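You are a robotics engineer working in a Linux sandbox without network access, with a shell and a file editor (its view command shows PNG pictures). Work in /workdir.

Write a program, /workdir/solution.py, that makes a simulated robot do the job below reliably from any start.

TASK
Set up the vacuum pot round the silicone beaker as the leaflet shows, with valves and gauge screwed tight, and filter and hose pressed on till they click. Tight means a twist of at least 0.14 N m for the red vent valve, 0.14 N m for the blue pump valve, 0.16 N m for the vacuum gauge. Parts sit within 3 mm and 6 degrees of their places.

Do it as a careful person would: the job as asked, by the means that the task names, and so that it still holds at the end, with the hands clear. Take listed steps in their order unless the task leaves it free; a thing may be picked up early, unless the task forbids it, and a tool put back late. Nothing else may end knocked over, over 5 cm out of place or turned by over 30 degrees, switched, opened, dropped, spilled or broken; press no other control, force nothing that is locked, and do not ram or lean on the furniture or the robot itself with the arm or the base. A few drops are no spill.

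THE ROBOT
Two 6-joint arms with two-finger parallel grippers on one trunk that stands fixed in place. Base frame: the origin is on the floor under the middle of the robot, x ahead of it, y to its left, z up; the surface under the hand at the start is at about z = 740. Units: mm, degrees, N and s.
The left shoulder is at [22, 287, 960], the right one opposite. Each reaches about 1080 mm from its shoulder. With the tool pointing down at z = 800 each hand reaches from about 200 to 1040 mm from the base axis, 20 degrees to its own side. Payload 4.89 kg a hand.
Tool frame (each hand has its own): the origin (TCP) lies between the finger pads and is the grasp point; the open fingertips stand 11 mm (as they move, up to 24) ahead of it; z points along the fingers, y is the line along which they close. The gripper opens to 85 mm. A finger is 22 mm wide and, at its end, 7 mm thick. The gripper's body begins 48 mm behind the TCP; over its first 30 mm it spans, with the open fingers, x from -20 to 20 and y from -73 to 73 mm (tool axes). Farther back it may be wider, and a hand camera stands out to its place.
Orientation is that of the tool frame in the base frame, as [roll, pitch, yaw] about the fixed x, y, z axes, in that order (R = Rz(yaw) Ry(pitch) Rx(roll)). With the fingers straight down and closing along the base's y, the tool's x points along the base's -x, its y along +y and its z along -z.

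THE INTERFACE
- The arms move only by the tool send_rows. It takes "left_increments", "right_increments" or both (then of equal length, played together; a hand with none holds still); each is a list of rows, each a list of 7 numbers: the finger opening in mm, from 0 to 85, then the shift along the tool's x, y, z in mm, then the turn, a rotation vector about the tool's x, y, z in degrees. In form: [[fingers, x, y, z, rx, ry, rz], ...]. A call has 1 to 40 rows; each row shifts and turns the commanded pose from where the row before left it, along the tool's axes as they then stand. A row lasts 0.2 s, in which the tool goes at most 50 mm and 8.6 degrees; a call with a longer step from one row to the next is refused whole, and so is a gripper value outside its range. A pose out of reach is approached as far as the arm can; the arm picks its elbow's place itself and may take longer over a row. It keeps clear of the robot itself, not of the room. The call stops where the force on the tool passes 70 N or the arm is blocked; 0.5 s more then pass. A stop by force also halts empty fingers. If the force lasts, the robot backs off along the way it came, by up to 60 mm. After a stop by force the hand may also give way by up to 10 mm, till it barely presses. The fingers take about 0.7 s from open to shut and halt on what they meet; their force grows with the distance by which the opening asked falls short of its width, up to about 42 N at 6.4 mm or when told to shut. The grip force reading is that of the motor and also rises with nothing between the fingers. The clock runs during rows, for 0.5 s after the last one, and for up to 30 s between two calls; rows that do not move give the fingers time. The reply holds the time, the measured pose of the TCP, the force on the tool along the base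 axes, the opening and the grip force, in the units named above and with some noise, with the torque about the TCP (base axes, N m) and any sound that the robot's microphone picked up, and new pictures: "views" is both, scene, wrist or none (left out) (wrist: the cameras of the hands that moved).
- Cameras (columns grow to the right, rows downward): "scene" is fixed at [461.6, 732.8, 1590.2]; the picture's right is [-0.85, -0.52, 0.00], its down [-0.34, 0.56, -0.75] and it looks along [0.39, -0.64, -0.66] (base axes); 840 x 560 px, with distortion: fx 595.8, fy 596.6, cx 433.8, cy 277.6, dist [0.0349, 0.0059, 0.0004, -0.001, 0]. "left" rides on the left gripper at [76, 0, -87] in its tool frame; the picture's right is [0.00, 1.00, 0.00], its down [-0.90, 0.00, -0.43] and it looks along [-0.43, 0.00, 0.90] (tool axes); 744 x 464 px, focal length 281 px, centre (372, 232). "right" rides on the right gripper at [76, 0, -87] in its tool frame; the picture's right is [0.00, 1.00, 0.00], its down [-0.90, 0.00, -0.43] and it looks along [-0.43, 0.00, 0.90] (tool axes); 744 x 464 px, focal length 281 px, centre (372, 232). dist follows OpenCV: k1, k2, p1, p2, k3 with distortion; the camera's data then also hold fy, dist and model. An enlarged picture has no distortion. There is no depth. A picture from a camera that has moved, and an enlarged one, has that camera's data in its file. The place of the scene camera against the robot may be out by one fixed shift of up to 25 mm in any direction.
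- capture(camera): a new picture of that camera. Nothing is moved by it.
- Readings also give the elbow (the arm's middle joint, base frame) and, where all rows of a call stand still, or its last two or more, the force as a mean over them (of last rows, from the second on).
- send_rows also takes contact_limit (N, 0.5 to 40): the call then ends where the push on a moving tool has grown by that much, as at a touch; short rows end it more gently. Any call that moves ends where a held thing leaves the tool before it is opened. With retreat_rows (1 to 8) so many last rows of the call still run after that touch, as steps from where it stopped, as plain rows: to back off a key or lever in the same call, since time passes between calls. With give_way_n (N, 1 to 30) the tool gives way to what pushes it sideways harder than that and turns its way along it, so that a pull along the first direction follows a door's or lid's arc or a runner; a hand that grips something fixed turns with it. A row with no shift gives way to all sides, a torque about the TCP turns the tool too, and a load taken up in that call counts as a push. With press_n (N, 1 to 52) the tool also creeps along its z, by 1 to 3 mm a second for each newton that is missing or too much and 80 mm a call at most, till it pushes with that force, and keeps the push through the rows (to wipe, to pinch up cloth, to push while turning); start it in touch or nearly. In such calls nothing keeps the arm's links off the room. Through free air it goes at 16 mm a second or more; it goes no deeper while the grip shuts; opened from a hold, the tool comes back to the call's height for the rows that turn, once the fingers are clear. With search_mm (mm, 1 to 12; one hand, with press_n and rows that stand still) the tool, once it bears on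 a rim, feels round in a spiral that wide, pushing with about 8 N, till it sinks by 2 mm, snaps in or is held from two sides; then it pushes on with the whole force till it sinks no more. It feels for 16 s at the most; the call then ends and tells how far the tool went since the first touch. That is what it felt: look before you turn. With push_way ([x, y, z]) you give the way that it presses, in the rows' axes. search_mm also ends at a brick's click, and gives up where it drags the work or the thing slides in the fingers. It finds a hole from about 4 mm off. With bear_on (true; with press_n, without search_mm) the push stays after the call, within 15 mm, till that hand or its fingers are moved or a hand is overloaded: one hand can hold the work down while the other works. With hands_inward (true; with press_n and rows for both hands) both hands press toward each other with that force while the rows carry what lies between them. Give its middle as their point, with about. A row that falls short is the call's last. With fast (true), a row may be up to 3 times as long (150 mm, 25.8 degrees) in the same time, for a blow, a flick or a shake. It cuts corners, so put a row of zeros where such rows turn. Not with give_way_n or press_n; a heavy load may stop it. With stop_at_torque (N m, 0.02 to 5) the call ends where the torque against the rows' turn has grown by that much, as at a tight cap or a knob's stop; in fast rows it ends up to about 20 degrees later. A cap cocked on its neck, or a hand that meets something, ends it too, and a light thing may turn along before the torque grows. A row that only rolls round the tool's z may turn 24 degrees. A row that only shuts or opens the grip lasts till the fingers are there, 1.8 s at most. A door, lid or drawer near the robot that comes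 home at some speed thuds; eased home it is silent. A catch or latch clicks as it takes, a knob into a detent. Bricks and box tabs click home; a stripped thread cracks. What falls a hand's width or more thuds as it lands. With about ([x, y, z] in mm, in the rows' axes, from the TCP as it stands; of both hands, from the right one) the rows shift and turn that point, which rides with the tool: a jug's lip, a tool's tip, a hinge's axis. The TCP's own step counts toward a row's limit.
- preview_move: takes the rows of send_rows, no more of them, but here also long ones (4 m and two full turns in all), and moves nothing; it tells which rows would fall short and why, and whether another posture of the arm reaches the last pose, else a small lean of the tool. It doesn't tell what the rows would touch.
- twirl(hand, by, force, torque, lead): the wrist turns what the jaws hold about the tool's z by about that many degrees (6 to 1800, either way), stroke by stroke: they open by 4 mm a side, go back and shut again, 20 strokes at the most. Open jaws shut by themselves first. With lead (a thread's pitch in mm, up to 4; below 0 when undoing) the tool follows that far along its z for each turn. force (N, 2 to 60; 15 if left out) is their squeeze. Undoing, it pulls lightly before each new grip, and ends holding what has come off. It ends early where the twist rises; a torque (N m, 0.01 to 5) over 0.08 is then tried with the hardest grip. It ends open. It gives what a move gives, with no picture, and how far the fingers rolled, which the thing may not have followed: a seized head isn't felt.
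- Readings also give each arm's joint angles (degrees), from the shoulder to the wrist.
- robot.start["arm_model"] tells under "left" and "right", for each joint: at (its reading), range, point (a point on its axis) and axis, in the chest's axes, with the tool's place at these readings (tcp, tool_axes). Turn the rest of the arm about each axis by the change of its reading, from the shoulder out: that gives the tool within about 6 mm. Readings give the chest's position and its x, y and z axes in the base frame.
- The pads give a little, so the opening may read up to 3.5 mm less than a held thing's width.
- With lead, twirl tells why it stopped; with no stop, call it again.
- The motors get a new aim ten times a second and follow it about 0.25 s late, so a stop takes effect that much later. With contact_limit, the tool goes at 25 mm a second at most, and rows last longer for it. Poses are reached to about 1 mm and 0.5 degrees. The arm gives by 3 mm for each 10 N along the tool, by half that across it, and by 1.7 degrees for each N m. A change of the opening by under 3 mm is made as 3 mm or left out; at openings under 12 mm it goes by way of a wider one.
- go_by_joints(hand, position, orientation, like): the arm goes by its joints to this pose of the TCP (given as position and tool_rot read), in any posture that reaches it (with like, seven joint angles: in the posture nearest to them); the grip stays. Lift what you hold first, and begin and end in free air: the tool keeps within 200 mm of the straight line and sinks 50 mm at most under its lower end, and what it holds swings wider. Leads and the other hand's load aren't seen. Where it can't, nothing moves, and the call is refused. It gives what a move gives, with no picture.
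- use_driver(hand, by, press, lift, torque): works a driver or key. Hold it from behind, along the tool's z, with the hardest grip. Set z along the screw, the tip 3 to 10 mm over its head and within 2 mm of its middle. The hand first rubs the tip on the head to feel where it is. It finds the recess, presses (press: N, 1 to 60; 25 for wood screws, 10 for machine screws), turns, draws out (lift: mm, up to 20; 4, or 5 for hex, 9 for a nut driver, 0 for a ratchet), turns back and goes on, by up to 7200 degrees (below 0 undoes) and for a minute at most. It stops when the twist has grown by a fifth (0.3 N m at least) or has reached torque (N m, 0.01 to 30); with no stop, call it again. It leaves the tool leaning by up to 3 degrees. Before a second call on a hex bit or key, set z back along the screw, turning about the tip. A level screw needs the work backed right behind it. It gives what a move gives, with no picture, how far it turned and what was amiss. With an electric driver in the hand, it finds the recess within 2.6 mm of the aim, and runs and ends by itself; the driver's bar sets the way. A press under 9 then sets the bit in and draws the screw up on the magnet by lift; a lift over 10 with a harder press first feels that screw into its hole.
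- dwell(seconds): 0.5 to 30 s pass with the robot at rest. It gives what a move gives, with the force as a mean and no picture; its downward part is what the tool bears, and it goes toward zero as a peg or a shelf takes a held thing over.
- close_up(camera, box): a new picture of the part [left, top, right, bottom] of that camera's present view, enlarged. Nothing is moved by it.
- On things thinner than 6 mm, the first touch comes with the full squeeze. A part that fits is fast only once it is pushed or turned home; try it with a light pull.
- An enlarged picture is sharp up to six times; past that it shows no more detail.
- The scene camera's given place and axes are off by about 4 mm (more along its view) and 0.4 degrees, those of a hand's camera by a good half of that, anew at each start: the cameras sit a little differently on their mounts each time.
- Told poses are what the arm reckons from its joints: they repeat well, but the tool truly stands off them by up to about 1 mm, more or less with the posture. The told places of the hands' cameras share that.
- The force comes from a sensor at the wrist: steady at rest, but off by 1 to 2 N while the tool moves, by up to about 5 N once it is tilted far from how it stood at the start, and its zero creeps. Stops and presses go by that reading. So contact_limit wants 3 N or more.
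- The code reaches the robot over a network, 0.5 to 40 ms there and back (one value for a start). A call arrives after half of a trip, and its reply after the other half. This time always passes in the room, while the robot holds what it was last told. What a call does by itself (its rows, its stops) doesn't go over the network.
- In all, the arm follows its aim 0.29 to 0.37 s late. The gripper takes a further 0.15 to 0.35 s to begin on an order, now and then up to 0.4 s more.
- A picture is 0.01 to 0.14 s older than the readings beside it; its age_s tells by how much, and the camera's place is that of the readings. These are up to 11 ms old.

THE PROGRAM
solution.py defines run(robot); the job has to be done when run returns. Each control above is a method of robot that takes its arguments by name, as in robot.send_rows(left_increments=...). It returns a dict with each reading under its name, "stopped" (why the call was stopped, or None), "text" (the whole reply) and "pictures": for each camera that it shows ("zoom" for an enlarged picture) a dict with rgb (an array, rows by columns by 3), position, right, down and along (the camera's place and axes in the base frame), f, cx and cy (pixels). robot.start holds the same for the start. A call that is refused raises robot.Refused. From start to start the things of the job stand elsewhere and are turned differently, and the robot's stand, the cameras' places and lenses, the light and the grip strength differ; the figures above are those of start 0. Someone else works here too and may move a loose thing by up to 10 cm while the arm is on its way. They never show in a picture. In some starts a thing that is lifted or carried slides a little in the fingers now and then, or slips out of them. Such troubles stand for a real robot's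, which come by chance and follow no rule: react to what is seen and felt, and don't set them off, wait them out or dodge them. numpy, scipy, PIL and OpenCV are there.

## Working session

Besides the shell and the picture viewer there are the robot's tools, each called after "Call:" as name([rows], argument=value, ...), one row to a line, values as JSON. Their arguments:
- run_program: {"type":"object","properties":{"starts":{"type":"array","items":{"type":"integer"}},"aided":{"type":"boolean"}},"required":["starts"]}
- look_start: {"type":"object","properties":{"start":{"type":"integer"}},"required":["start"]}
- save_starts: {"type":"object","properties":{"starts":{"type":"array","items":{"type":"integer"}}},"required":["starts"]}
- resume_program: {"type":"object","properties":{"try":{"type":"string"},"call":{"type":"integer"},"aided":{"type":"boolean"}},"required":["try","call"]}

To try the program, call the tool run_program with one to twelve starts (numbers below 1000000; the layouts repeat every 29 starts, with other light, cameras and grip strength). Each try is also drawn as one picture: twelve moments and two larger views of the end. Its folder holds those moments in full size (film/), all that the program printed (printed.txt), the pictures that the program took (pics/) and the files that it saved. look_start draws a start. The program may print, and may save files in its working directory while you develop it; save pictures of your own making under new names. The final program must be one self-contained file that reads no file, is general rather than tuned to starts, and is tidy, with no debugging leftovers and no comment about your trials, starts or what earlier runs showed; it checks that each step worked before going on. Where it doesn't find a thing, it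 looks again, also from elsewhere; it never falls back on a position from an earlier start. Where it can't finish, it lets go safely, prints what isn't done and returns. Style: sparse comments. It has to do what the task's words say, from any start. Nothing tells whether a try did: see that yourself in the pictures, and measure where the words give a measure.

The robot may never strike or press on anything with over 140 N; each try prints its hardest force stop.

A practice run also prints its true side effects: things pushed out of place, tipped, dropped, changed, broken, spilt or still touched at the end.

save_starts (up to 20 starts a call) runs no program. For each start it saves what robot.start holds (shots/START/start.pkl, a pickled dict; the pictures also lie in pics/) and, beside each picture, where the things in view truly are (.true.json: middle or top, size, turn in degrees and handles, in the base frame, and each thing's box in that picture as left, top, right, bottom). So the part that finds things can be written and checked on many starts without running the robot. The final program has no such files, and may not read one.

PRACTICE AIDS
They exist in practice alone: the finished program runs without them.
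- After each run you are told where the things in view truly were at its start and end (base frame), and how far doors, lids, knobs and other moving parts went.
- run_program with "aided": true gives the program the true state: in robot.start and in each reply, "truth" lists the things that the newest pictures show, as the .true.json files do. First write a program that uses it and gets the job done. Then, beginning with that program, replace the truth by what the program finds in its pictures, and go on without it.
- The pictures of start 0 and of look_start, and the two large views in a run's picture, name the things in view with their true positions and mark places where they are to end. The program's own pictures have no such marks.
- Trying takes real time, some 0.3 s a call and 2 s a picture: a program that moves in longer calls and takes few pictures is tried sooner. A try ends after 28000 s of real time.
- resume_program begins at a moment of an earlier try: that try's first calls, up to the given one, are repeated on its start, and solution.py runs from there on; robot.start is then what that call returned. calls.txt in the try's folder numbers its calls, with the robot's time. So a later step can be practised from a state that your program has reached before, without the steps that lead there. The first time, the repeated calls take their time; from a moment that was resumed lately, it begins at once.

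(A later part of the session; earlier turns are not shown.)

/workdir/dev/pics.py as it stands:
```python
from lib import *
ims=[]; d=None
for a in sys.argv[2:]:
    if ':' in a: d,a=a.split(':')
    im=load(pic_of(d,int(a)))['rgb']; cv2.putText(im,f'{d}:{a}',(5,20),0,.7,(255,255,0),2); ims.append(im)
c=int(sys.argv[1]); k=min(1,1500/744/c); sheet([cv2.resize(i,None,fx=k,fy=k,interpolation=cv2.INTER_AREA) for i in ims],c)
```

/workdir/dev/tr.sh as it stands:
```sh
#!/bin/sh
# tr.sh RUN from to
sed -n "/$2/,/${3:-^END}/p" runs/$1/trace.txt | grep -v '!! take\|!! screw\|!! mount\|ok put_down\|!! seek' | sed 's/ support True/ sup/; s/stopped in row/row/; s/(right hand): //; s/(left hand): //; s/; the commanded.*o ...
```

Call:
run_program(starts=[1000,1001,1002,1003,1004,1005,1006,1007,1008,1009,1010,1011])

```text
start 1000: the program ran to its end; ended at 885 s after 453 calls; force stops 0; side effects: none; picture: runs/055_start1000/film.png
truly, at the start (base frame, mm): vacuum pot middle [725.0, 80.0, 929.0], turned -90.0 degrees; silicone beaker middle [709.0, -118.0, 918.0], turned -6.0 degrees; rubber gasket middle [890.0, 320.0, 887.0], turned -90.0 degrees; acrylic lid middle [663.0, 351.0, 899.0], turned 1.0 degrees; red vent valve middle [557.0, -168.0, 891.0], turned 120.0 degrees; blue pump valve middle [555.0, -220.0, 891.0], turned -36.0 degrees; vacuum gauge middle [899.0, -93.0, 897.0], turned 164.0 degrees; air filter middle [709.0, -194.0, 887.0], turned -113.0 degrees; blue hose coupler middle [597.0, 4.0, 887.0], turned -41.0 degrees
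truly, at the end (base frame, mm): vacuum pot middle [725.0, 80.0, 929.0], turned -90.0 degrees; silicone beaker middle [727.0, 80.0, 926.0], turned -5.0 degrees; rubber gasket middle [725.0, 81.0, 982.0], turned -89.0 degrees; acrylic lid middle [724.0, 81.0, 1005.0], turned -90.0 degrees; red vent valve middle [724.0, 141.0, 1029.0], turned -176.0 degrees; blue pump valve middle [724.0, 21.0, 1029.0], turned -59.0 degrees; vacuum gauge middle [724.0, 81.0, 1038.0], turned 172.0 degrees; air filter middle [724.0, 141.0, 1059.0], turned 167.0 degrees; blue hose coupler middle [729.0, 21.0, 1059.0], turned -92.0 degrees

start 1001: the program ran to its end; ended at 935 s after 471 calls; force stops 0; side effects: none; picture: runs/055_start1001/film.png
truly, at the start (base frame, mm): vacuum pot middle [745.0, 75.0, 929.0], turned -93.0 degrees; silicone beaker middle [692.0, -157.0, 918.0], turned -142.0 degrees; rubber gasket middle [890.0, 320.0, 887.0], turned -90.0 degrees; acrylic lid middle [656.0, 339.0, 899.0], turned -37.0 degrees; red vent valve middle [606.0, 158.0, 891.0], turned 6.0 degrees; blue pump valve middle [607.0, 30.0, 891.0], turned 74.0 degrees; vacuum gauge middle [894.0, -179.0, 897.0], turned 115.0 degrees; air filter middle [581.0, -156.0, 887.0], turned -95.0 degrees; blue hose coupler middle [959.0, -44.0, 887.0], turned -40.0 degrees
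truly, at the end (base frame, mm): vacuum pot middle [728.0, 61.0, 929.0], turned -111.0 degrees; silicone beaker middle [728.0, 61.0, 926.0], turned -159.0 degrees; rubber gasket middle [726.0, 61.0, 982.0], turned -111.0 degrees; acrylic lid middle [726.0, 62.0, 1005.0], turned -114.0 degrees; red vent valve middle [750.0, 117.0, 1029.0], turned 38.0 degrees; blue pump valve middle [702.0, 7.0, 1029.0], turned 152.0 degrees; vacuum gauge middle [726.0, 62.0, 1038.0], turned 105.0 degrees; air filter middle [750.0, 117.0, 1059.0], turned 146.0 degrees; blue hose coupler middle [706.0, 11.0, 1059.0], turned -50.0 degrees

start 1002: the program ran to its end; ended at 937 s after 452 calls; force stops 0; side effects: none; picture: runs/055_start1002/film.png
truly, at the start (base frame, mm): vacuum pot middle [718.0, 181.0, 929.0], turned -93.0 degrees; silicone beaker middle [639.0, 9.0, 918.0], turned 10.0 degrees; rubber gasket middle [936.0, 389.0, 887.0], turned -89.0 degrees; acrylic lid middle [715.0, 424.0, 899.0], turned 98.0 degrees; red vent valve middle [713.0, 4.0, 891.0], turned 80.0 degrees; blue pump valve middle [758.0, -71.0, 891.0], turned -128.0 degrees; vacuum gauge middle [863.0, 81.0, 897.0], turned -139.0 degrees; air filter middle [758.0, -152.0, 887.0], turned 124.0 degrees; blue hose coupler middle [690.0, -137.0, 887.0], turned 102.0 degrees
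truly, at the end (base frame, mm): vacuum pot middle [718.0, 180.0, 929.0], turned -93.0 degrees; silicone beaker middle [719.0, 181.0, 926.0], turned 9.0 degrees; rubber gasket middle [717.0, 180.0, 982.0], turned -89.0 degrees; acrylic lid middle [717.0, 181.0, 1005.0], turned -92.0 degrees; red vent valve middle [719.0, 241.0, 1029.0], turned -177.0 degrees; blue pump valve middle [715.0, 121.0, 1029.0], turned -163.0 degrees; vacuum gauge middle [717.0, 181.0, 1038.0], turned -128.0 degrees; air filter middle [719.0, 241.0, 1059.0], turned -178.0 degrees; blue hose coupler middle [720.0, 121.0, 1059.0], turned -83.0 degrees

start 1003: the program ran to its end; ended at 893 s after 454 calls; force stops 0; side effects: none; picture: runs/055_start1003/film.png
truly, at the start (base frame, mm): vacuum pot middle [736.0, 67.0, 929.0], turned -95.0 degrees; silicone beaker middle [598.0, -140.0, 918.0], turned -132.0 degrees; rubber gasket middle [889.0, 336.0, 887.0], turned -90.0 degrees; acrylic lid middle [648.0, 367.0, 899.0], turned -154.0 degrees; red vent valve middle [797.0, -236.0, 891.0], turned -59.0 degrees; blue pump valve middle [599.0, 120.0, 891.0], turned -143.0 degrees; vacuum gauge middle [881.0, -204.0, 897.0], turned -104.0 degrees; air filter middle [680.0, -121.0, 887.0], turned -45.0 degrees; blue hose coupler middle [873.0, -79.0, 888.0], turned 9.0 degrees; gauge block middle [805.0, -120.0, 885.0], turned -89.0 degrees
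truly, at the end (base frame, mm): vacuum pot middle [736.0, 67.0, 929.0], turned -95.0 degrees; silicone beaker middle [736.0, 68.0, 926.0], turned -132.0 degrees; rubber gasket middle [736.0, 68.0, 982.0], turned -87.0 degrees; acrylic lid middle [735.0, 68.0, 1005.0], turned -95.0 degrees; red vent valve middle [740.0, 128.0, 1029.0], turned -107.0 degrees; blue pump valve middle [730.0, 8.0, 1029.0], turned 22.0 degrees; vacuum gauge middle [735.0, 68.0, 1038.0], turned -91.0 degrees; air filter middle [740.0, 128.0, 1059.0], turned 167.0 degrees; blue hose coupler middle [735.0, 8.0, 1059.0], turned -97.0 degrees; gauge block middle [805.0, -120.0, 885.0], turned -89.0 degrees
blue valve: the blue valve is gone from its place

start 1004: the program ran to its end; ended at 1177 s after 699 calls; force stops 0; side effects: none; picture: runs/055_start1004/film.png
truly, at the start (base frame, mm): vacuum pot middle [737.0, 23.0, 929.0], turned -97.0 degrees; silicone beaker middle [804.0, -270.0, 918.0], turned -75.0 degrees; rubber gasket middle [890.0, 270.0, 887.0], turned -90.0 degrees; acrylic lid middle [645.0, 313.0, 899.0], turned 36.0 degrees; red vent valve middle [605.0, 92.0, 891.0], turned -88.0 degrees; blue pump valve middle [574.0, -265.0, 891.0], turned 176.0 degrees; vacuum gauge middle [711.0, -165.0, 897.0], turned -87.0 degrees; air filter middle [653.0, -219.0, 887.0], turned 115.0 degrees; blue hose coupler middle [582.0, -86.0, 888.0], turned -20.0 degrees
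truly, at the end (base frame, mm): vacuum pot middle [737.0, 23.0, 929.0], turned -97.0 degrees; silicone beaker middle [737.0, 24.0, 926.0], turned -76.0 degrees; rubber gasket middle [736.0, 22.0, 982.0], turned -91.0 degrees; acrylic lid middle [737.0, 23.0, 1005.0], turned -96.0 degrees; red vent valve middle [744.0, 83.0, 1029.0], turned 179.0 degrees; blue pump valve middle [730.0, -36.0, 1029.0], turned -175.0 degrees; vacuum gauge middle [737.0, 23.0, 1038.0], turned -77.0 degrees; air filter middle [744.0, 83.0, 1059.0], turned 167.0 degrees; blue hose coupler middle [734.0, -348.0, 822.0], turned -163.0 degrees; long mould wall middle [756.0, -430.0, 777.0], turned 0.0 degrees; gauge block middle [797.0, -162.0, 885.0], turned -93.0 degrees; notched mould wall middle [756.0, -480.0, 777.0], turned 0.0 degrees; long mould wall middle [756.0, -530.0, 777.0], turned 0.0 degrees; blue vacuum hose middle [897.0, -150.0, 885.0]; wall rack middle [756.0, -505.0, 750.0], turned -90.0 degrees; notched mould wall middle [756.0, -580.0, 777.0], turned 0.0 degrees
coupler: no way to put the coupler on
coupler: the coupler has moved
coupler: the coupler has moved
coupler: the coupler has moved
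coupler: the coupler has moved
coupler: the coupler has moved
coupler: the coupler has moved
coupler: the coupler has moved
coupler: the coupler has moved
coupler: the coupler has moved
coupler: something is in the fingers' way
coupler: no clear way for the right arm
coupler: no clear way for the right arm
coupler: no clear way for the right arm
coupler: no clear way for the right arm
coupler: no clear way for the right arm
coupler: no clear way for the right arm
Stopped, as no clear way for the right arm. Not done: coupler.

start 1005: the program ran to its end; ended at 924 s after 493 calls; force stops 0; side effects: none; picture: runs/055_start1005/film.png
truly, at the start (base frame, mm): vacuum pot middle [705.0, 84.0, 929.0], turned -93.0 degrees; silicone beaker middle [649.0, -98.0, 918.0], turned -41.0 degrees; rubber gasket middle [890.0, 320.0, 887.0], turned -90.0 degrees; acrylic lid middle [652.0, 403.0, 899.0], turned -35.0 degrees; red vent valve middle [795.0, -210.0, 891.0], turned 105.0 degrees; blue pump valve middle [739.0, -130.0, 891.0], turned 97.0 degrees; vacuum gauge middle [594.0, -200.0, 897.0], turned 124.0 degrees; air filter middle [666.0, -193.0, 887.0], turned 7.0 degrees; blue hose coupler middle [909.0, -175.0, 886.0], turned -61.0 degrees; gauge block middle [805.0, -120.0, 885.0], turned -90.0 degrees
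truly, at the end (base frame, mm): vacuum pot middle [705.0, 84.0, 929.0], turned -93.0 degrees; silicone beaker middle [706.0, 84.0, 926.0], turned -40.0 degrees; rubber gasket middle [704.0, 83.0, 982.0], turned -90.0 degrees; acrylic lid middle [705.0, 83.0, 1005.0], turned -93.0 degrees; red vent valve middle [708.0, 143.0, 1029.0], turned -172.0 degrees; blue pump valve middle [702.0, 23.0, 1029.0], turned -176.0 degrees; vacuum gauge middle [705.0, 83.0, 1038.0], turned 135.0 degrees; air filter middle [708.0, 143.0, 1059.0], turned 164.0 degrees; blue hose coupler middle [707.0, 25.0, 1059.0], turned -74.0 degrees
coupler: the coupler has moved
coupler: the coupler has moved
coupler: the coupler has moved

start 1006: the program ran to its end; ended at 1008 s after 483 calls; force stops 0; side effects: none; picture: runs/055_start1006/film.png
truly, at the start (base frame, mm): vacuum pot middle [783.0, 33.0, 929.0], turned -87.0 degrees; silicone beaker middle [630.0, 100.0, 918.0], turned 32.0 degrees; rubber gasket middle [936.0, 279.0, 887.0], turned -92.0 degrees; acrylic lid middle [683.0, 295.0, 899.0], turned 171.0 degrees; red vent valve middle [777.0, -177.0, 891.0], turned -137.0 degrees; blue pump valve middle [688.0, -210.0, 891.0], turned 73.0 degrees; vacuum gauge middle [862.0, -222.0, 897.0], turned 98.0 degrees; air filter middle [931.0, -215.0, 887.0], turned 3.0 degrees; blue hose coupler middle [714.0, -143.0, 887.0], turned 135.0 degrees
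truly, at the end (base frame, mm): vacuum pot middle [783.0, 33.0, 929.0], turned -87.0 degrees; silicone beaker middle [784.0, 32.0, 926.0], turned 31.0 degrees; rubber gasket middle [783.0, 34.0, 982.0], turned -90.0 degrees; acrylic lid middle [783.0, 34.0, 1005.0], turned -86.0 degrees; red vent valve middle [779.0, 94.0, 1029.0], turned -105.0 degrees; blue pump valve middle [787.0, -26.0, 1029.0], turned -174.0 degrees; vacuum gauge middle [783.0, 34.0, 1038.0], turned 107.0 degrees; air filter middle [779.0, 94.0, 1059.0], turned 178.0 degrees; blue hose coupler middle [792.0, -26.0, 1059.0], turned -90.0 degrees
filter: the filter now lies where it is easier to take

start 1007: the program ran to its end; ended at 957 s after 483 calls; force stops 0; side effects: none; picture: runs/055_start1007/film.png
truly, at the start (base frame, mm): vacuum pot middle [775.0, 30.0, 929.0], turned -90.0 degrees; silicone beaker middle [634.0, -18.0, 918.0], turned -86.0 degrees; rubber gasket middle [927.0, 286.0, 887.0], turned -90.0 degrees; acrylic lid middle [718.0, 272.0, 899.0], turned -176.0 degrees; red vent valve middle [791.0, -218.0, 891.0], turned -83.0 degrees; blue pump valve middle [634.0, 58.0, 891.0], turned 27.0 degrees; vacuum gauge middle [640.0, -92.0, 897.0], turned 174.0 degrees; air filter middle [718.0, -202.0, 887.0], turned -4.0 degrees; blue hose coupler middle [935.0, -69.0, 887.0], turned -102.0 degrees
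truly, at the end (base frame, mm): vacuum pot middle [775.0, 30.0, 929.0], turned -90.0 degrees; silicone beaker middle [775.0, 30.0, 926.0], turned -87.0 degrees; rubber gasket middle [777.0, 30.0, 982.0], turned -88.0 degrees; acrylic lid middle [776.0, 30.0, 1005.0], turned -90.0 degrees; red vent valve middle [776.0, 90.0, 1029.0], turned -178.0 degrees; blue pump valve middle [776.0, -30.0, 1029.0], turned -69.0 degrees; vacuum gauge middle [776.0, 30.0, 1038.0], turned -174.0 degrees; air filter middle [776.0, 90.0, 1059.0], turned -178.0 degrees; blue hose coupler middle [781.0, -28.0, 1059.0], turned -72.0 degrees

start 1008: the program ran to its end; ended at 1530 s after 931 calls; force stops 0; side effects: none; picture: runs/055_start1008/film.png
truly, at the start (base frame, mm): vacuum pot middle [715.0, 24.0, 929.0], turned -90.0 degrees; silicone beaker middle [790.0, -291.0, 918.0], turned -19.0 degrees; rubber gasket middle [890.0, 270.0, 887.0], turned -90.0 degrees; acrylic lid middle [667.0, 413.0, 899.0], turned -9.0 degrees; red vent valve middle [576.0, -51.0, 891.0], turned 177.0 degrees; blue pump valve middle [669.0, -172.0, 891.0], turned -35.0 degrees; vacuum gauge middle [743.0, -172.0, 897.0], turned -108.0 degrees; air filter middle [839.0, -54.0, 887.0], turned -128.0 degrees; blue hose coupler middle [598.0, -186.0, 887.0], turned 19.0 degrees; gauge block middle [785.0, -157.0, 885.0], turned -85.0 degrees; blue vacuum hose middle [830.0, -72.0, 889.0]; long mould wall middle [756.0, -430.0, 777.0], turned 0.0 degrees
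truly, at the end (base frame, mm): vacuum pot middle [715.0, 24.0, 929.0], turned -90.0 degrees; silicone beaker middle [714.0, 24.0, 926.0], turned -19.0 degrees; rubber gasket middle [715.0, 24.0, 982.0], turned -89.0 degrees; acrylic lid middle [714.0, 23.0, 1005.0], turned -90.0 degrees; red vent valve middle [714.0, 83.0, 1029.0], turned -142.0 degrees; blue pump valve middle [714.0, -37.0, 1029.0], turned -116.0 degrees; vacuum gauge middle [714.0, 23.0, 1038.0], turned -90.0 degrees; air filter middle [714.0, 83.0, 1059.0], turned -174.0 degrees; blue hose coupler middle [591.0, -142.0, 892.0], turned -78.0 degrees; gauge block middle [785.0, -157.0, 885.0], turned -85.0 degrees; blue vacuum hose middle [828.0, -54.0, 888.0]; long mould wall middle [756.0, -430.0, 777.0], turned 0.0 degrees
gasket: something is in the fingers' way
lid: the left arm stopped: stopped in row 25 (left hand): the held thing left the tool; the commanded pose is now the measured one
red valve: the pot is gone from its place
red valve: the red valve has left the fingers
red valve: the left arm stopped: stopped in row 1 (left hand): the held thing left the tool; the commanded pose is now the measured one
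red valve: the red valve now lies where it is easier to take
coupler: the right arm stopped: stopped in row 33 (right hand): the held thing left the tool; the commanded pose is now the measured one
coupler: the coupler has moved
coupler: the coupler has moved
coupler: the coupler has moved
coupler: the coupler has moved
coupler: the coupler has moved
coupler: the coupler has moved
coupler: the coupler has moved
coupler: the coupler has moved
coupler: the coupler has moved
coupler: the grip on the coupler has the wrong width
coupler: the coupler has moved
coupler: the coupler has to be taken in another way
coupler: the coupler has to be taken in another way
coupler: the grip on the coupler has the wrong width
coupler: the coupler has moved
coupler: the coupler has moved
coupler: the coupler has moved
coupler: the coupler has moved
coupler: something is in the fingers' way
coupler: the grip on the coupler has the wrong width
Stopped, as the grip on the coupler has the wrong width. Not done: coupler.

start 1009: the program ran to its end; ended at 1346 s after 756 calls; force stops 0; side effects: none; picture: runs/055_start1009/film.png
truly, at the start (base frame, mm): vacuum pot middle [759.0, 57.0, 929.0], turned -89.0 degrees; silicone beaker middle [613.0, 114.0, 918.0], turned 36.0 degrees; rubber gasket middle [890.0, 320.0, 887.0], turned -90.0 degrees; acrylic lid middle [661.0, 366.0, 899.0], turned -116.0 degrees; red vent valve middle [598.0, 14.0, 891.0], turned -32.0 degrees; blue pump valve middle [626.0, -66.0, 891.0], turned 119.0 degrees; vacuum gauge middle [978.0, -142.0, 897.0], turned 64.0 degrees; air filter middle [588.0, -200.0, 887.0], turned -90.0 degrees; blue hose coupler middle [674.0, -186.0, 889.0], turned 137.0 degrees; gauge block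 middle [809.0, -121.0, 885.0], turned -94.0 degrees
truly, at the end (base frame, mm): vacuum pot middle [759.0, 57.0, 929.0], turned -90.0 degrees; silicone beaker middle [760.0, 58.0, 926.0], turned 36.0 degrees; rubber gasket middle [760.0, 57.0, 982.0], turned -91.0 degrees; acrylic lid middle [762.0, 57.0, 1005.0], turned -91.0 degrees; red vent valve middle [762.0, 117.0, 1029.0], turned 70.0 degrees; blue pump valve middle [761.0, -3.0, 1029.0], turned -172.0 degrees; vacuum gauge middle [762.0, 57.0, 1038.0], turned 74.0 degrees; air filter middle [762.0, 117.0, 1059.0], turned 168.0 degrees; blue hose coupler middle [908.0, -164.0, 892.0], turned -53.0 degrees; gauge block middle [813.0, -125.0, 885.0], turned -97.0 degrees
coupler: the grip on the coupler has the wrong width
coupler: the coupler has come off
coupler: something is in the fingers' way
coupler: something is in the fingers' way
coupler: something is in the fingers' way
coupler: the grip on the coupler has the wrong width
coupler: something is in the fingers' way
coupler: something is in the fingers' way
coupler: something is in the fingers' way
coupler: the coupler has come off
coupler: something is in the fingers' way
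coupler: something is in the fingers' way
coupler: the coupler has moved
Stopped, as the coupler has moved. Not done: coupler.

start 1010: the program ran to its end; ended at 949 s after 481 calls; force stops 0; side effects: none; picture: runs/055_start1010/film.png
truly, at the start (base frame, mm): vacuum pot middle [697.0, 100.0, 929.0], turned -1.0 degrees; silicone beaker middle [673.0, -131.0, 918.0], turned -26.0 degrees; rubber gasket middle [882.0, 317.0, 887.0], turned -87.0 degrees; acrylic lid middle [659.0, 350.0, 899.0], turned -92.0 degrees; red vent valve middle [832.0, -202.0, 891.0], turned 1.0 degrees; blue pump valve middle [954.0, -78.0, 891.0], turned -144.0 degrees; vacuum gauge middle [885.0, -174.0, 897.0], turned -88.0 degrees; air filter middle [742.0, -32.0, 887.0], turned -120.0 degrees; blue hose coupler middle [762.0, -201.0, 887.0], turned -53.0 degrees; gauge block middle [805.0, -120.0, 885.0], turned -90.0 degrees
truly, at the end (base frame, mm): vacuum pot middle [697.0, 100.0, 929.0], turned -1.0 degrees; silicone beaker middle [698.0, 101.0, 926.0], turned -26.0 degrees; rubber gasket middle [696.0, 101.0, 982.0], turned -90.0 degrees; acrylic lid middle [697.0, 100.0, 1005.0], turned -2.0 degrees; red vent valve middle [637.0, 101.0, 1029.0], turned 113.0 degrees; blue pump valve middle [757.0, 98.0, 1029.0], turned -171.0 degrees; vacuum gauge middle [697.0, 100.0, 1038.0], turned -78.0 degrees; air filter middle [637.0, 101.0, 1059.0], turned 178.0 degrees; blue hose coupler middle [763.0, 98.0, 1059.0], turned -97.0 degrees; gauge block middle [803.0, -115.0, 885.0], turned -90.0 degrees
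blue valve: the blue valve now lies where it is easier to take
coupler: the coupler has moved

start 1011: the program ran to its end; ended at 1092 s after 563 calls; force stops 0; side effects: none; picture: runs/055_start1011/film.png
truly, at the start (base frame, mm): vacuum pot middle [794.0, 27.0, 929.0], turned -86.0 degrees; silicone beaker middle [665.0, -166.0, 918.0], turned -100.0 degrees; rubber gasket middle [940.0, 270.0, 887.0], turned -90.0 degrees; acrylic lid middle [708.0, 340.0, 899.0], turned -100.0 degrees; red vent valve middle [954.0, -227.0, 891.0], turned -63.0 degrees; blue pump valve middle [646.0, 67.0, 891.0], turned 97.0 degrees; vacuum gauge middle [654.0, -75.0, 897.0], turned 84.0 degrees; air filter middle [839.0, -262.0, 887.0], turned -31.0 degrees; blue hose coupler middle [642.0, -246.0, 887.0], turned 165.0 degrees
truly, at the end (base frame, mm): vacuum pot middle [794.0, 27.0, 929.0], turned -86.0 degrees; silicone beaker middle [795.0, 27.0, 926.0], turned -101.0 degrees; rubber gasket middle [794.0, 26.0, 982.0], turned -89.0 degrees; acrylic lid middle [794.0, 25.0, 1005.0], turned -86.0 degrees; red vent valve middle [789.0, 85.0, 1029.0], turned -87.0 degrees; blue pump valve middle [798.0, -35.0, 1029.0], turned 81.0 degrees; vacuum gauge middle [794.0, 25.0, 1038.0], turned 96.0 degrees; air filter middle [789.0, 85.0, 1059.0], turned -179.0 degrees; blue hose coupler middle [804.0, -35.0, 1059.0], turned -87.0 degrees
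blue valve: no clear way for the left arm
blue valve: the blue valve now lies where it is easier to take
```

```bash
cd /workdir; cat dev/tc.sh; bash dev/tc.sh 055_start1009 | cut -c1-230
```

```text
#!/bin/sh
dev/tr.sh $1 "${2:-DONE filter}" zzzz | sed 's/locate\( 0\.[0-9]*\)\( 0\.[0-9]*\)\( 0\.[0-9]*\)*/locate\1\2/' | grep -v '!! put_on\|ok review\|ok seek' | awk '/has moved/{m++; next} {if(m)print "   moved x" m; m=0; print}'
[381 781] DONE filter cpu 62
[387 789] locate 0.67 0.67 by [ 0.9 -0.8 -0. ] coupler [ 675.1 -179.5 886.5] yaw -18 tilt 88.5
[389 789] PLAN coupler right 1.3 w 18.7 32 pick lean 45 tw -18 hi place lean 44 tw -93 lo yaw -2
[393 794] locate 0.62 0.61 by [-0.3 -0.9 -0. ] coupler [ 674.8 -180.5 886.5] yaw -18 tilt 88.5
[405 812] locate 0.67 0.67 by [ 0.3 -0.3 -0. ] coupler [ 675.2 -176. 886.1] yaw -17 tilt 87.9
[407 812] PLAN coupler right 3.4 w 18.7 32 pick lean 45 tw -17 lo place lean 43 tw 176 hi yaw -92
[411 822] locate 0.64 0.64 by [-4.4 0.7 -0.1] coupler [ 670.7 -175.8 886. ] yaw -19 tilt 87.0
[415 829] took 0.54 shown 0.54 [-0.1 0.1 -0.1] 0.1 w 18.9 coupler [ 669.4 -175.9 886. ] yaw -17 tilt 86.8 F [ 0.1 0.5 -1.9]
[417 838] looks left ['lean 65 tw 90 hi', 'lean 60 tw 90 lo'] across -88
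[422 846] aside 0.75 call 420 by [ 4.5 0.1 -6.5] sw 0.4 bare False coupler [ 757.8 -2.7 1119. ] yaw -93 tilt 0.5
[424 846] held 0.60 [-0.1 0. -0. ] 0.1 coupler [ 757.2 -2.1 1119. ] yaw -93 tilt 0.5
[424 846] sup 0.71 0.32 by [-0.6 1.1 1.2] seat [ 758.7 -0.8 1042.8] blue valve [ 758.7 -0.8 1003.1] yaw 1
[428 852] held 0.61 [0. 0.2 0. ] 0.1 coupler [ 758.5 -0.4 1066.2] yaw -92 tilt 0.4
[428 852] sup 0.62 0.60 by [-0.7 -0.3 0.5] seat [ 758. -1. 1043.3] blue valve [ 758. -1. 1003.6] yaw 1
 [-2.1 5.7 15.2] [-0.3 -0.9 8.3]
[434 865] push10 False [-0.6 -1.3 3.2] F [-2.1 -1. 7.3]
[436 870] pushed False [-0.8 -1.3 2.7] F [ 2.5 0.8 26.1]
[440 876] STROKE coupler right 1 lean 12 tw -96 hi
[444 887] sup 0.66 0.48 by [-0.8 -0.7 1.1] seat [ 757.2 -1.8 1044.4] blue valve [ 757.2 -1.8 1004.7] yaw 0
[447 897] !! press the coupler has come off
[478 915] locate 0.71 0.71 by [ 0.8 0.8 -0.1] coupler [ 760.7 0.6 1044.2] yaw -99
[480 915] PLAN coupler left 2.9 w 18.7 34 pick lean 15 tw 81 hi place lean 15 tw 133 hi yaw -47
[486 926] locate 0.68 0.68 by [-0.4 -1.8 -1.1] coupler [ 760.3 -1.2 1043.1] yaw -97
[487 931] > left ['row 18 touch'] F [2.1 0. 5.4] w 34.5
[488 932] !! reach something is in the fingers' way
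[497 943] locate 0.70 0.71 by [ 0. 0.4 -0.1] coupler [ 760.2 -1.7 1042.9] yaw -109
[499 943] PLAN coupler right 3.2 w 18.7 34 pick lean 15 tw -109 hi place lean 15 tw -77 hi yaw -77
[503 947] locate 0.65 0.65 by [ 0.8 0.4 -0.3] coupler [ 761. -1.4 1042.6] yaw -109
[504 950] > right ['row 11 touch'] F [ 0.5 -1.3 4.1] w 34.8
[505 951] !! reach something is in the fingers' way
[512 956] locate 0.71 0.71 by [ 0.2 0.6 -0. ] coupler [ 760.3 -1.6 1042.6] yaw -111
[514 956] PLAN coupler right 6.2 w 18.7 34 pick lean 15 tw -111 hi place lean 15 tw -77 hi yaw -77
[518 960] locate 0.65 0.65 by [ 0.5 -0.3 0.1] coupler [ 760.8 -1.9 1042.6] yaw -110
[519 963] > right ['row 11 touch'] F [ 1. -0.7 4.1] w 34.5
[520 964] !! reach something is in the fingers' way
[527 970] locate 0.70 0.71 by [0.4 0.5 0.2] coupler [ 760.3 -1.1 1042.7] yaw -114
[529 970] PLAN coupler left 6.8 w 18.7 34 pick lean 30 tw 66 hi place lean 30 tw 133 hi yaw -47
[535 979] locate 0.67 0.67 by [-0.3 -1.7 -0.2] coupler [ 760. -2.7 1042.6] yaw -112
[536 983] reached [ 0.8 -0.2 1.1]
[549 1006] locate 0.70 0.70 by [ 0.1 0.6 -0.4] coupler [ 760.4 -0.3 1042.1] yaw -123
[551 1006] PLAN coupler right 9.2 w 18.7 34 pick lean 15 tw -123 hi place lean 15 tw -77 hi yaw -77
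[555 1010] locate 0.67 0.67 by [ 0.6 -1.2 0.1] coupler [ 761. -1.6 1042.2] yaw -123
[556 1012] > right ['row 10 touch'] F [ 0.7 -1.5 3.6] w 34.8
[557 1014] !! reach something is in the fingers' way
[564 1019] locate 0.71 0.71 by [-0.1 0.6 -0.3] coupler [ 760.4 -0.7 1041.9] yaw -130
[566 1019] PLAN coupler right 9.7 w 18.7 34 pick lean 30 tw -130 hi place lean 30 tw -77 hi yaw -77
[570 1022] locate 0.68 0.68 by [ 0.1 -0.5 -1.4] coupler [ 760.5 -1.2 1040.5] yaw -130
[571 1025] > right ['row 8 touch'] F [ 0.5 -0.8 3.8] w 34.5
[572 1026] !! reach something is in the fingers' way
[579 1031] locate 0.70 0.71 by [-0.4 0.3 0.2] coupler [ 760.3 -0.7 1040.8] yaw -130
[581 1031] PLAN coupler right 12.8 w 18.7 34 pick lean 30 tw -130 hi place lean 30 tw -77 hi yaw -77
[585 1034] locate 0.67 0.68 by [ 0.2 -0.5 -0.6] coupler [ 760.5 -1.2 1040.2] yaw -129
[586 1037] > right ['row 8 touch'] F [ 0.9 -1.9 4.3] w 34.8
[587 1038] !! reach something is in the fingers' way
[594 1043] locate 0.70 0.70 by [-0.2 0.4 0.2] coupler [ 760.2 -0.5 1040.4] yaw -122
[596 1043] PLAN coupler right 18.2 w 18.7 34 pick lean 15 tw -122 hi place lean 15 tw -77 hi yaw -77
[600 1047] locate 0.66 0.66 by [ 0.1 -1.5 -0.5] coupler [ 760.3 -2. 1040. ] yaw -121
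[601 1052] reached [-0.8 -0.3 2.1]
[604 1055] took 0.51 shown 0.51 [-0.1 -0.1 -0.1] 0.0 w 18.9 coupler [ 758. -3.5 1040. ] yaw -112 F [ 0.5 1. -0.8]
[606 1058] looks left ['lean 65 tw 180 hi', 'lean 60 tw 150 lo'] across 3
[613 1083] aside 0.57 call 610 by [ 1. -0. -1.2] sw 1.6 bare False coupler [ 756.9 -1.5 1116. ] yaw -84 tilt 1.5
[614 1083] held 0.47 [-0.4 -0.3 -0.3] 0.1 coupler [ 756.9 -1.7 1114.6] yaw -78 tilt 0.1
[614 1083] sup 0.72 0.75 by [ 0.4 2.3 -3.5] seat [ 757.6 0.6 1040.9] blue valve [ 757.6 0.6 1001.2] yaw 0
[618 1090] held 0.47 [-0.6 -0. -0.5] 0.0 coupler [ 757.6 0.1 1063.8] yaw -77 tilt 0.1
[618 1090] sup 0.54 0.38 by [ 0.6 -0.4 0.3] seat [ 758.3 0.2 1041.3] blue valve [ 758.3 0.2 1001.6] yaw 1
 [ 6.4 0.5 12.2] [ 0.1 0.1 12.1] [-0.8 1.8 12.4] [-0.3 -1.8 10.2] [-2.2 -0.3 12.5] [ 1.6 -0.1 12.2] [-0.3 4.6 12.6] [-2. 2.3 12.5] [ 1.5 2.4 12.3] [ 0.3 -3.5 4.2]
[640 1131] push10 False [ 0.3 -3.1 -0.1] F [1.8 1. 1.4]
[642 1135] pushed False [ 0.5 -3.2 -1.6] F [ 2. -0.8 20.1]
[646 1141] STROKE coupler left 1 lean 12 tw 96 hi
[647 1145] > right ['heard: thud'] F [ 0.5 2.1 -0.1] w 34.5
[651 1150] sup 0.79 0.47 by [ 2.5 -2.6 -0.7] seat [ 760.7 -2.4 1040.6] blue valve [ 760.7 -2.4 1000.9] yaw 2
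[654 1160] !! press the coupler has come off
[664 1174] locate 0.63 0.63 by [ 0.7 -0.1 0.3] coupler [ 718.7 -192.1 886.5] yaw -18 tilt 87.4
[666 1174] HANDOVER at [ 741.2 -131.8 1093.8] barb 11 taker lean 72 tw 114 lo 1.2 seat barb -0
[666 1174] PLAN coupler right 6.9 w 18.7 32 pick lean 30 tw 162 lo place lean 45 tw -78 lo yaw 11
[670 1184] locate 0.70 0.74 by [ 1.5 -1.6 2.1] coupler [ 720.3 -193.1 888.6] yaw -17 tilt 87.3
[674 1192] took 0.76 shown 0.88 [-0.4 0.1 -0.1] 1.2 w 18.9 coupler [ 719.9 -193. 888.6] yaw -18 tilt 87.3 F [-0.6 -0.1 -1. ]
[677 1201] held 0.53 [-0.3 -0.3 -0.2] 0.0 coupler [ 737.9 -115.5 1094.4] yaw 101 tilt 71.9
[681 1213] > left ['row 29 touch'] F [-2. 3.9 -1.7] w 34.5
[682 1215] !! reach something is in the fingers' way
[682 1215] !! hand_over something is in the fingers' way
[687 1227] drift [ 2.2 -3.2 2. ] [ 0.1 -0.3 -0.5]
[688 1227] held 0.63 [-0.4 -0.7 -0.3] 0.0 coupler [ 914.5 -125.2 926.4] yaw 101 tilt 72.0
 [ 155.2 -136.2 -151.5]
[705 1252] locate 0.55 0.55 by [ 1.2 -0.8 -0. ] coupler [ 901.5 -159.4 886.9] yaw 71 tilt 90.0
[707 1252] HANDOVER at [ 741.2 -131.8 1023.8] barb 13 taker lean 58 tw 125 lo 1.8 seat barb -0
[707 1252] PLAN coupler right 6.0 w 18.7 32 pick lean 30 tw -109 hi place lean 66 tw -69 hi yaw 13
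[711 1262] locate 0.57 0.57 by [ 0.1 -0.7 0.2] coupler [ 901.9 -160.2 887.1] yaw 70 tilt 90.0
[715 1270] took 0.50 shown 0.50 [-0. 0.1 -0. ] 0.0 w 18.9 coupler [ 903.4 -160.9 887.1] yaw 70 tilt 89.9 F [ 0.9 1.4 -0.5]
[718 1276] held 0.52 [ 0.6 -0. 0.4] 0.0 coupler [ 737.1 -118.4 1024.1] yaw 111 tilt 54.0
[722 1287] > left ['row 28 touch'] F [-2. 3.2 -0.3] w 34.5
[723 1290] !! reach something is in the fingers' way
[723 1290] !! hand_over something is in the fingers' way
[726 1296] drift [ 3.3 -0.3 0.1] [ 0.1 0.1 -0.5]
[729 1302] held 0.51 [-0.1 -0. -0.1] 0.0 coupler [ 903.5 -163.6 917.2] yaw 70 tilt 89.7
 [ 137.5 -175.6 -153.7]
[744 1322] locate 0.62 0.62 by [ 0.6 -0.4 -0.2] coupler [ 903.5 -163.7 885.1] yaw 63 tilt 55.8
[746 1322] TANGLED
[746 1322] HANDOVER at [ 819.8 -123.6 1023.8] barb 13 taker lean 33 tw 103 hi 1.8 seat barb -0
[746 1322] PLAN coupler right 9.6 w 18.7 25.7 pick lean 30 tw -117 lo place lean 50 tw -97 lo yaw 13
   moved x1
[756 1346] END cpu 124
```

```bash
cd /workdir; bash dev/tc.sh 055_start1004 | cut -c1-230
```

```text
[448 881] DONE filter cpu 71
[454 890] locate 0.63 0.62 by [ 0.2 -1. -0.1] coupler [586.6 -87.2 887.7] yaw -110 tilt 89.6
[456 890] TANGLED
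[456 890] HANDOVER at [ 798. -157.9 1026.2] barb -46 taker lean 45 tw 85 lo 1.5 seat barb -6
[456 890] PLAN coupler right 13.2 w 18.7 25.7 pick lean 18 tw 103 lo place lean 69 tw -120 lo yaw -46
[460 897] locate 0.55 0.56 by [-0.1 -0.1 0. ] coupler [586.7 -87.3 887.7] yaw -109 tilt 89.8
[464 904] took 0.46 shown 0.46 [-0. 0. 0.] 0.0 w 17.9 coupler [586.3 -88.2 887.7] yaw -109 tilt 89.8 F [ 0.4 0.3 -1. ]
[468 916] held 0.47 [ 0.2 -0.3 -0.1] 0.0 coupler [ 804.1 -151.1 1026.9] yaw 49 tilt 35.9
[478 936] held 0.62 [-1. -0.1 -2. ] 0.0 SLID coupler [ 804.9 -150.3 1028.4] yaw 49 tilt 36.0
[478 936] ok hand_over 
[482 948] looks right ['lean 65 tw -90 hi', 'lean 65 tw -105 hi'] across 84
[487 955] aside 0.56 call 485 by [ 16.1 0.2 -12.4] sw 53.2 bare False coupler [ 727.2 -36.7 1118.4] yaw -6 tilt 53.4
[488 955] !! new_seat no way to put the coupler on
[492 963] held 0.62 [0.1 0.3 0. ] 0.1 coupler [ 708.9 -236. 923.6] yaw -6 tilt 53.4
 [ -39.2 -197.1 -153.6]
[501 982] drift [ 1.9 -0.7 2.9] [ 0.2 -0.1 -0.2]
   moved x1
[532 996] locate 0.44 0.44 by [-0.6 -5. -0. ] coupler [
[534 996] PLAN coupler right 1.3 w 18.7 34 pick lean 0 tw 104 hi place lean 0 tw -6 hi yaw -6
   moved x2
[567 1022] locate 0.51 0.51
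[569 1022] PLAN coupler right 1.3 w 18.7 34 pick lean 0 tw 103 hi place lean 0 tw -6 hi yaw -6
   moved x2
[602 1051] locate 0.51 0.51 by [-3.1 1.5
[604 1051] PLAN coupler right 1.3 w 18.7 34 pick lean 0 tw 101 hi place lean 0 tw -6 hi yaw -6
   moved x1
[626 1073] locate 0.21 0.21 by [-9.7 8. 
[628 1073] PLAN coupler right 1.3 w 18.7 34 pick lean 0 tw 103 hi place lean 0 tw -6 hi yaw -6
   moved x2
[661 1100] locate 0.50 0.51
[663 1100] PLAN coupler right 1.3 w 18.7 34 pick lean 0 tw 97 hi place lean 0 tw -6 hi yaw -6
   moved x1
[682 1124] locate 0.24 0.24 by [-5.6 7.4 -0. 
[684 1124] PLAN coupler right 1.3 w 18.7 34 pick lean 0 tw 102 hi place lean 0 tw -6 hi yaw -6
[694 1134] locate 0.22 0.27 by [12.9 -9.3 0. ] coupler [ 750.1 -370.4 878.4] yaw -153
[695 1143] > right ['right hand out of reach, approached as far as the arm can: row 24 (row 24: joint 6 at its end (1 is at the sho'] F [-1. 1. 0.6] w 34.0
[696 1144] > right ['right hand out of reach, approached as far as the arm can: row 1 (row 1: joint 6 at its end (1 is at the shoul'] F [-0.8 1. 0.8] w 34.0
[696 1144] !! reach something is in the fingers' way
[696 1144] !! review no clear way for the right arm
[696 1144] !! review no clear way for the right arm
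[696 1144] !! review no clear way for the right arm
[696 1144] !! review no clear way for the right arm
[696 1144] !! review no clear way for the right arm
[696 1144] !! review no clear way for the right arm
[699 1177] END cpu 177
```

```bash
cd /workdir; awk '$1>=426 && $1<=448' runs/055_start1009/rows.txt | cut -c1-220; echo; awk '$1>=636 && $1<=655' runs/055_start1009/rows.txt | cut -c1-220; cat runs/055_start1009/calls.txt | sed -n 434,447p | cut -c1-250; rm -f v/a.png; python dev/pics.py 3 055_start1009:428 055_start1009:444 055_start1009:478 055_start1009:486 055_start1009:618 055_start1009:651
```

```text
426 r 8 g0 [-24.4   1.4  27.8   0.    0.    0. ] | [ 743.5   -1.2 1081. ] [-177.7  -41.1    1.6] F [0.2 0.3 0.3] T [-0.15, 0.18, -0.09] w 18.9 29.2
427 r 2 g0 [0. 0. 0. 0. 0. 0.] | [ 743.5   -1.2 1081.1] [-177.7  -41.1    1.6] F [-0.3 -0.1  0.4] T [-0.11, 0.15, -0.05] w 18.9 28.7
429 r 4 g0 [-1.6 -6.3 -1.1  0.1  0.2  0.3] | [ 741.     4.8 1080.6] [-177.5  -41.5    1.5] F [-0.1 -0.1  0.2] T [-0.09, 0.15, -0.09] w 18.9 29.0
430 r 25 g0 [-19.1   1.   21.7   0.    0.    0. ] | [ 740.8    3.9 1073.3] [-177.1  -41.4    1. ] F [-0.7  0.2  1.2] T [-0.21, 0.15, -0.15] w 18.9 28.1
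431 r 5 g0 [ 3.9  6.7 -2.3  0.   0.   0. ] | [ 743.    -1.5 1077.5] [-177.1  -41.4    1. ] F [-0.1  0.6  0.2] T [-0.17, 0.15, -0.13] w 18.9 28.9
432 r 17 g0 [-13.2   0.7  15.    0.    0.    0. ] | [ 742.7   -2.6 1066.4] [-177.2  -41.3    1. ] F [0.  0.6 0.4] T [-0.23, 0.22, -0.16] w 18.9 28.9
433 r 1 g0 [-0.2  0.8 -0.2  0.   0.   0. ] | [ 742.8   -2.5 1067.4] [-177.1  -41.4    1. ] F [0.  0.1 0.1] T [-0.13, 0.15, -0.07] w 18.9 29.2
434 r 11 g0 [-6.8  0.4  7.7  0.   0.   0. ] | [ 742.3   -3.  1061.2] [-177.3  -41.6    1.1] F [-2.1 -1.   7.3] T [-0.23, 0.07, -0.1] w 18.9 28.7
435 r 1 g0 [-0.3  0.4 -0.3  0.   0.   0. ] | [ 742.2   -3.  1061.2] [-177.2  -41.7    1.1] F [1.4 0.6 8.5] T [-0.23, 0.09, -0.07] w 18.9 28.5
436 r 13 g0 [-8.   0.4  9.1  0.   0.   0. ] | [ 741.8   -3.  1060.4] [-177.4  -42.7    1.1] F [ 2.5  0.8 26.1] T [-0.44, -0.07, -0.05] w 18.9 29.1
437 r 9 g0 [ 11.4  -0.7 -13.7   0.    0.    0. ] | [ 742.3   -3.  1062.4] [-177.3  -41.3    1.2] F [-0.6  1.   0.4] T [-0.2, 0.08, -0.14] w 18.9 29.0
438 r 1 g32 [0. 0. 0. 0. 0. 0.] | [ 742.1   -2.9 1063.1] [-177.1  -41.4    1. ] F [0.3 0.5 1.2] T [-0.12, 0.14, -0.09] w 32.0 0.0
439 r 5 g32 [  0.   0. -50.   0.   0.   0.] | [ 709.2   -6.6 1100.3] [-177.1  -41.4    1. ] F [0.4 0.4 0.9] T [-0.11, 0.12, -0.09] w 32.0 0.1
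440 r 2 g32 [0. 0. 0. 0. 0. 0.] | [ 709.3   -6.6 1100.5] [-177.1  -41.4    1. ] F [0.  0.5 1. ] T [-0.12, 0.08, -0.09] w 32.0 0.1
441 r 40 g0 [ -24.2  114.4  -93.1 -125.9  -24.   245.4] | [ 723.2  -24.5 1135.2] [179.9 -11.9  84.1] F [ 0.5  0.6 -0.1] T [-0.1, 0.11, -0.01] w 0.0 23.3
442 r 1 g0 [23.5 32.   4.9  0.   0.   0. ] | [ 757.1   -4.1 1135.6] [179.9 -11.9  84.2] F [ 0.5 -0.2 -0.2] T [-0.01, 0.1, 0.01] w 0.0 23.3
443 r 2 g0 [0. 0. 0. 0. 0. 0.] | [ 757.4   -4.4 1135.4] [179.8 -12.   84.2] F [0.6 0.4 0.2] T [-0.09, 0.12, 0.01] w 0.0 23.3
445 r 3 g0 [ 1.2 -0.5 20.3  0.2  0.   0.2] | [ 757.4    1.1 1116.3] [179.9 -12.   84.2] F [ 0.4  0.5 -0.2] T [-0.08, 0.1, 0.0] w 0.0 23.1
446 r 26 g0 [-5.4  0.  25.4  0.   0.   0. ] | [ 754.8   -0.  1104.9] [180.  -12.2  83.6] F [-5.6 -1.9 26.5] T [-0.27, 0.26, -0.02] w 0.0 18.6
447 r 7 g0 [  3.8   0.  -47.6   0.    0.    0. ] | [ 757.1   -4.8 1137.4] [-179.7  -12.2   83.5] F [ 0.3  0.9 -0.7] T [-0.14, 0.08, -0.03] w 0.0 23.5
448 r 2 g85 [-45.  -12.3 -55.6   1.9  13.   -5.7] | [ 740.5  -62.2 1179.7] [-180.   -25.    89.7] F [0.8 1.4 0. ] T [-0.22, 0.18, 0.05] w 84.8 0.0

636 r 17 g0 [-5.1  0.1 19.3  0.   0.   0. ] | [ 759.6    1.4 1089.9] [-179.4  -14.9   93.5] F [0.6 1.2 0.4] T [-0.15, 0.13, -0.03] w 18.9 28.7
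637 r 5 g0 [-4.8 -2.  -5.3  0.   0.   0. ] | [ 757.9   -4.1 1093.9] [-179.4  -14.9   93.5] F [ 0.4  0.8 -1.2] T [-0.15, 0.16, -0.02] w 18.9 29.6
638 r 17 g0 [-5.1  0.1 19.3  0.   0.   0. ] | [ 758.2   -4.5 1081.8] [-179.6  -14.9   93.5] F [ 1.7  0.4 -0.9] T [-0.07, 0.21, 0.0] w 18.9 28.9
639 r 1 g0 [ 0.5 -0.1  0.1  0.   0.   0. ] | [ 758.1   -4.2 1082.6] [-179.6  -14.8   93.5] F [ 2.1 -1.2 -1.3] T [-0.21, 0.18, -0.01] w 18.9 28.8
640 r 7 g0 [-1.6  0.1  5.9  0.   0.   0. ] | [ 758.2   -4.1 1077.5] [-179.6  -14.9   93.5] F [1.8 1.  1.4] T [-0.17, 0.12, -0.02] w 18.9 28.6
641 r 1 g0 [0.4 0.  0.1 0.  0.  0. ] | [ 758.3   -4.2 1076.5] [-179.6  -14.8   93.5] F [ 2.2 -1.1  0.9] T [-0.22, 0.08, -0.03] w 18.9 28.4
642 r 13 g0 [-3.1  0.1 11.6  0.   0.   0. ] | [ 758.1   -4.1 1076. ] [179.9 -14.8  93.6] F [ 2.  -0.8 20.1] T [-0.3, 0.13, -0.04] w 18.9 28.8
643 r 7 g0 [  3.6  -0.2 -13.4   0.    0.    0. ] | [ 757.7   -4.  1076.7] [-179.6  -14.7   93.5] F [ 3.3 -0.6 -1.3] T [-0.22, 0.07, -0.02] w 18.9 28.7
644 r 1 g34 [0. 0. 0. 0. 0. 0.] | [ 756.4   -3.4 1078.3] [-179.6  -14.8   93.5] F [-2.9  0.4 -0.3] T [-0.08, 0.07, -0.04] w 34.1 0.0
645 r 5 g34 [  0.   0. -50.   0.   0.   0.] | [ 758.6  -16.2 1125.8] [-179.6  -14.7   93.4] F [ 0.5  0.8 -1.5] T [-0.11, 0.15, -0.02] w 34.5 0.2
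646 r 2 g34 [0. 0. 0. 0. 0. 0.] | [ 758.5  -16.1 1125.9] [-179.6  -14.7   93.4] F [ 0.4  0.9 -1.4] T [-0.13, 0.13, -0.03] w 34.5 0.4
647 r 12 g34 [-444.8 -175.4 -234.8   -1.5   10.3    3.2] | [ 600.8 -521.3 1198.4] [-179.8  -25.2   89.9] F [ 0.5  2.1 -0.1] T [-0.29, 0.14, -0.01] w 34.5 0.0
648 r 2 g34 [0. 0. 0. 0. 0. 0.] | [ 601.  -520.9 1198.5] [-179.7  -25.2   89.9] F [0.5 1.9 0.2] T [-0.28, 0.15, 0.0] w 34.5 0.1
649 l 13 g0 [ 471.5 -132.6  230.8    2.   -13.2   -5.9] | [ 757.7    3.9 1133.7] [-179.9  -12.   -84.1] F [1.4 0.4 0.3] T [-0.08, 0.23, -0.08] w 0.0 16.5
650 l 2 g0 [0. 0. 0. 0. 0. 0.] | [ 757.8    3.8 1133.8] [-179.9  -12.1  -84. ] F [ 0.7 -0.2  0.6] T [0.01, 0.16, -0.05] w 0.0 16.1
652 l 3 g0 [ 4.6 -2.2 23.3 -0.1 -0.1  0. ] | [ 761.5   -5.5 1112.6] [-179.9  -12.1  -84. ] F [0.4 0.4 0. ] T [-0.09, 0.09, -0.04] w 0.0 16.0
653 l 26 g0 [-5.4  0.  25.4  0.   0.   0. ] | [ 761.2   -5.  1086.8] [-179.9  -12.1  -84. ] F [ 0.5 -0.3  0.4] T [0.02, 0.1, -0.03] w 0.0 15.7
654 l 7 g0 [  3.7   0.  -47.6   0.    0.    0. ] | [ 760.9    0.8 1134.1] [-179.9  -12.1  -84. ] F [-0.3 -0.3 -0.3] T [0.0, 0.01, -0.05] w 0.0 15.9
655 l 13 g0 [-479.7  130.8 -225.5   -1.9   13.     5.7] | [ 599.3  519.6 1201.8] [179.9 -25.  -89.6] F [-0.7  0.1  0.5] T [0.0, -0.04, 0.0] w 0.0 16.2
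434 865.4 s send_rows
435 866.3 s send_rows
436 869.6 s send_rows
437 872.1 s send_rows
438 873.4 s send_rows
439 875.1 s send_rows
440 876.2 s send_rows
441 885.2 s send_rows
442 886.3 s send_rows
443 887.4 s send_rows
444 887.4 s close_up
445 888.9 s send_rows
446 894.8 s send_rows
447 896.8 s send_rows
```

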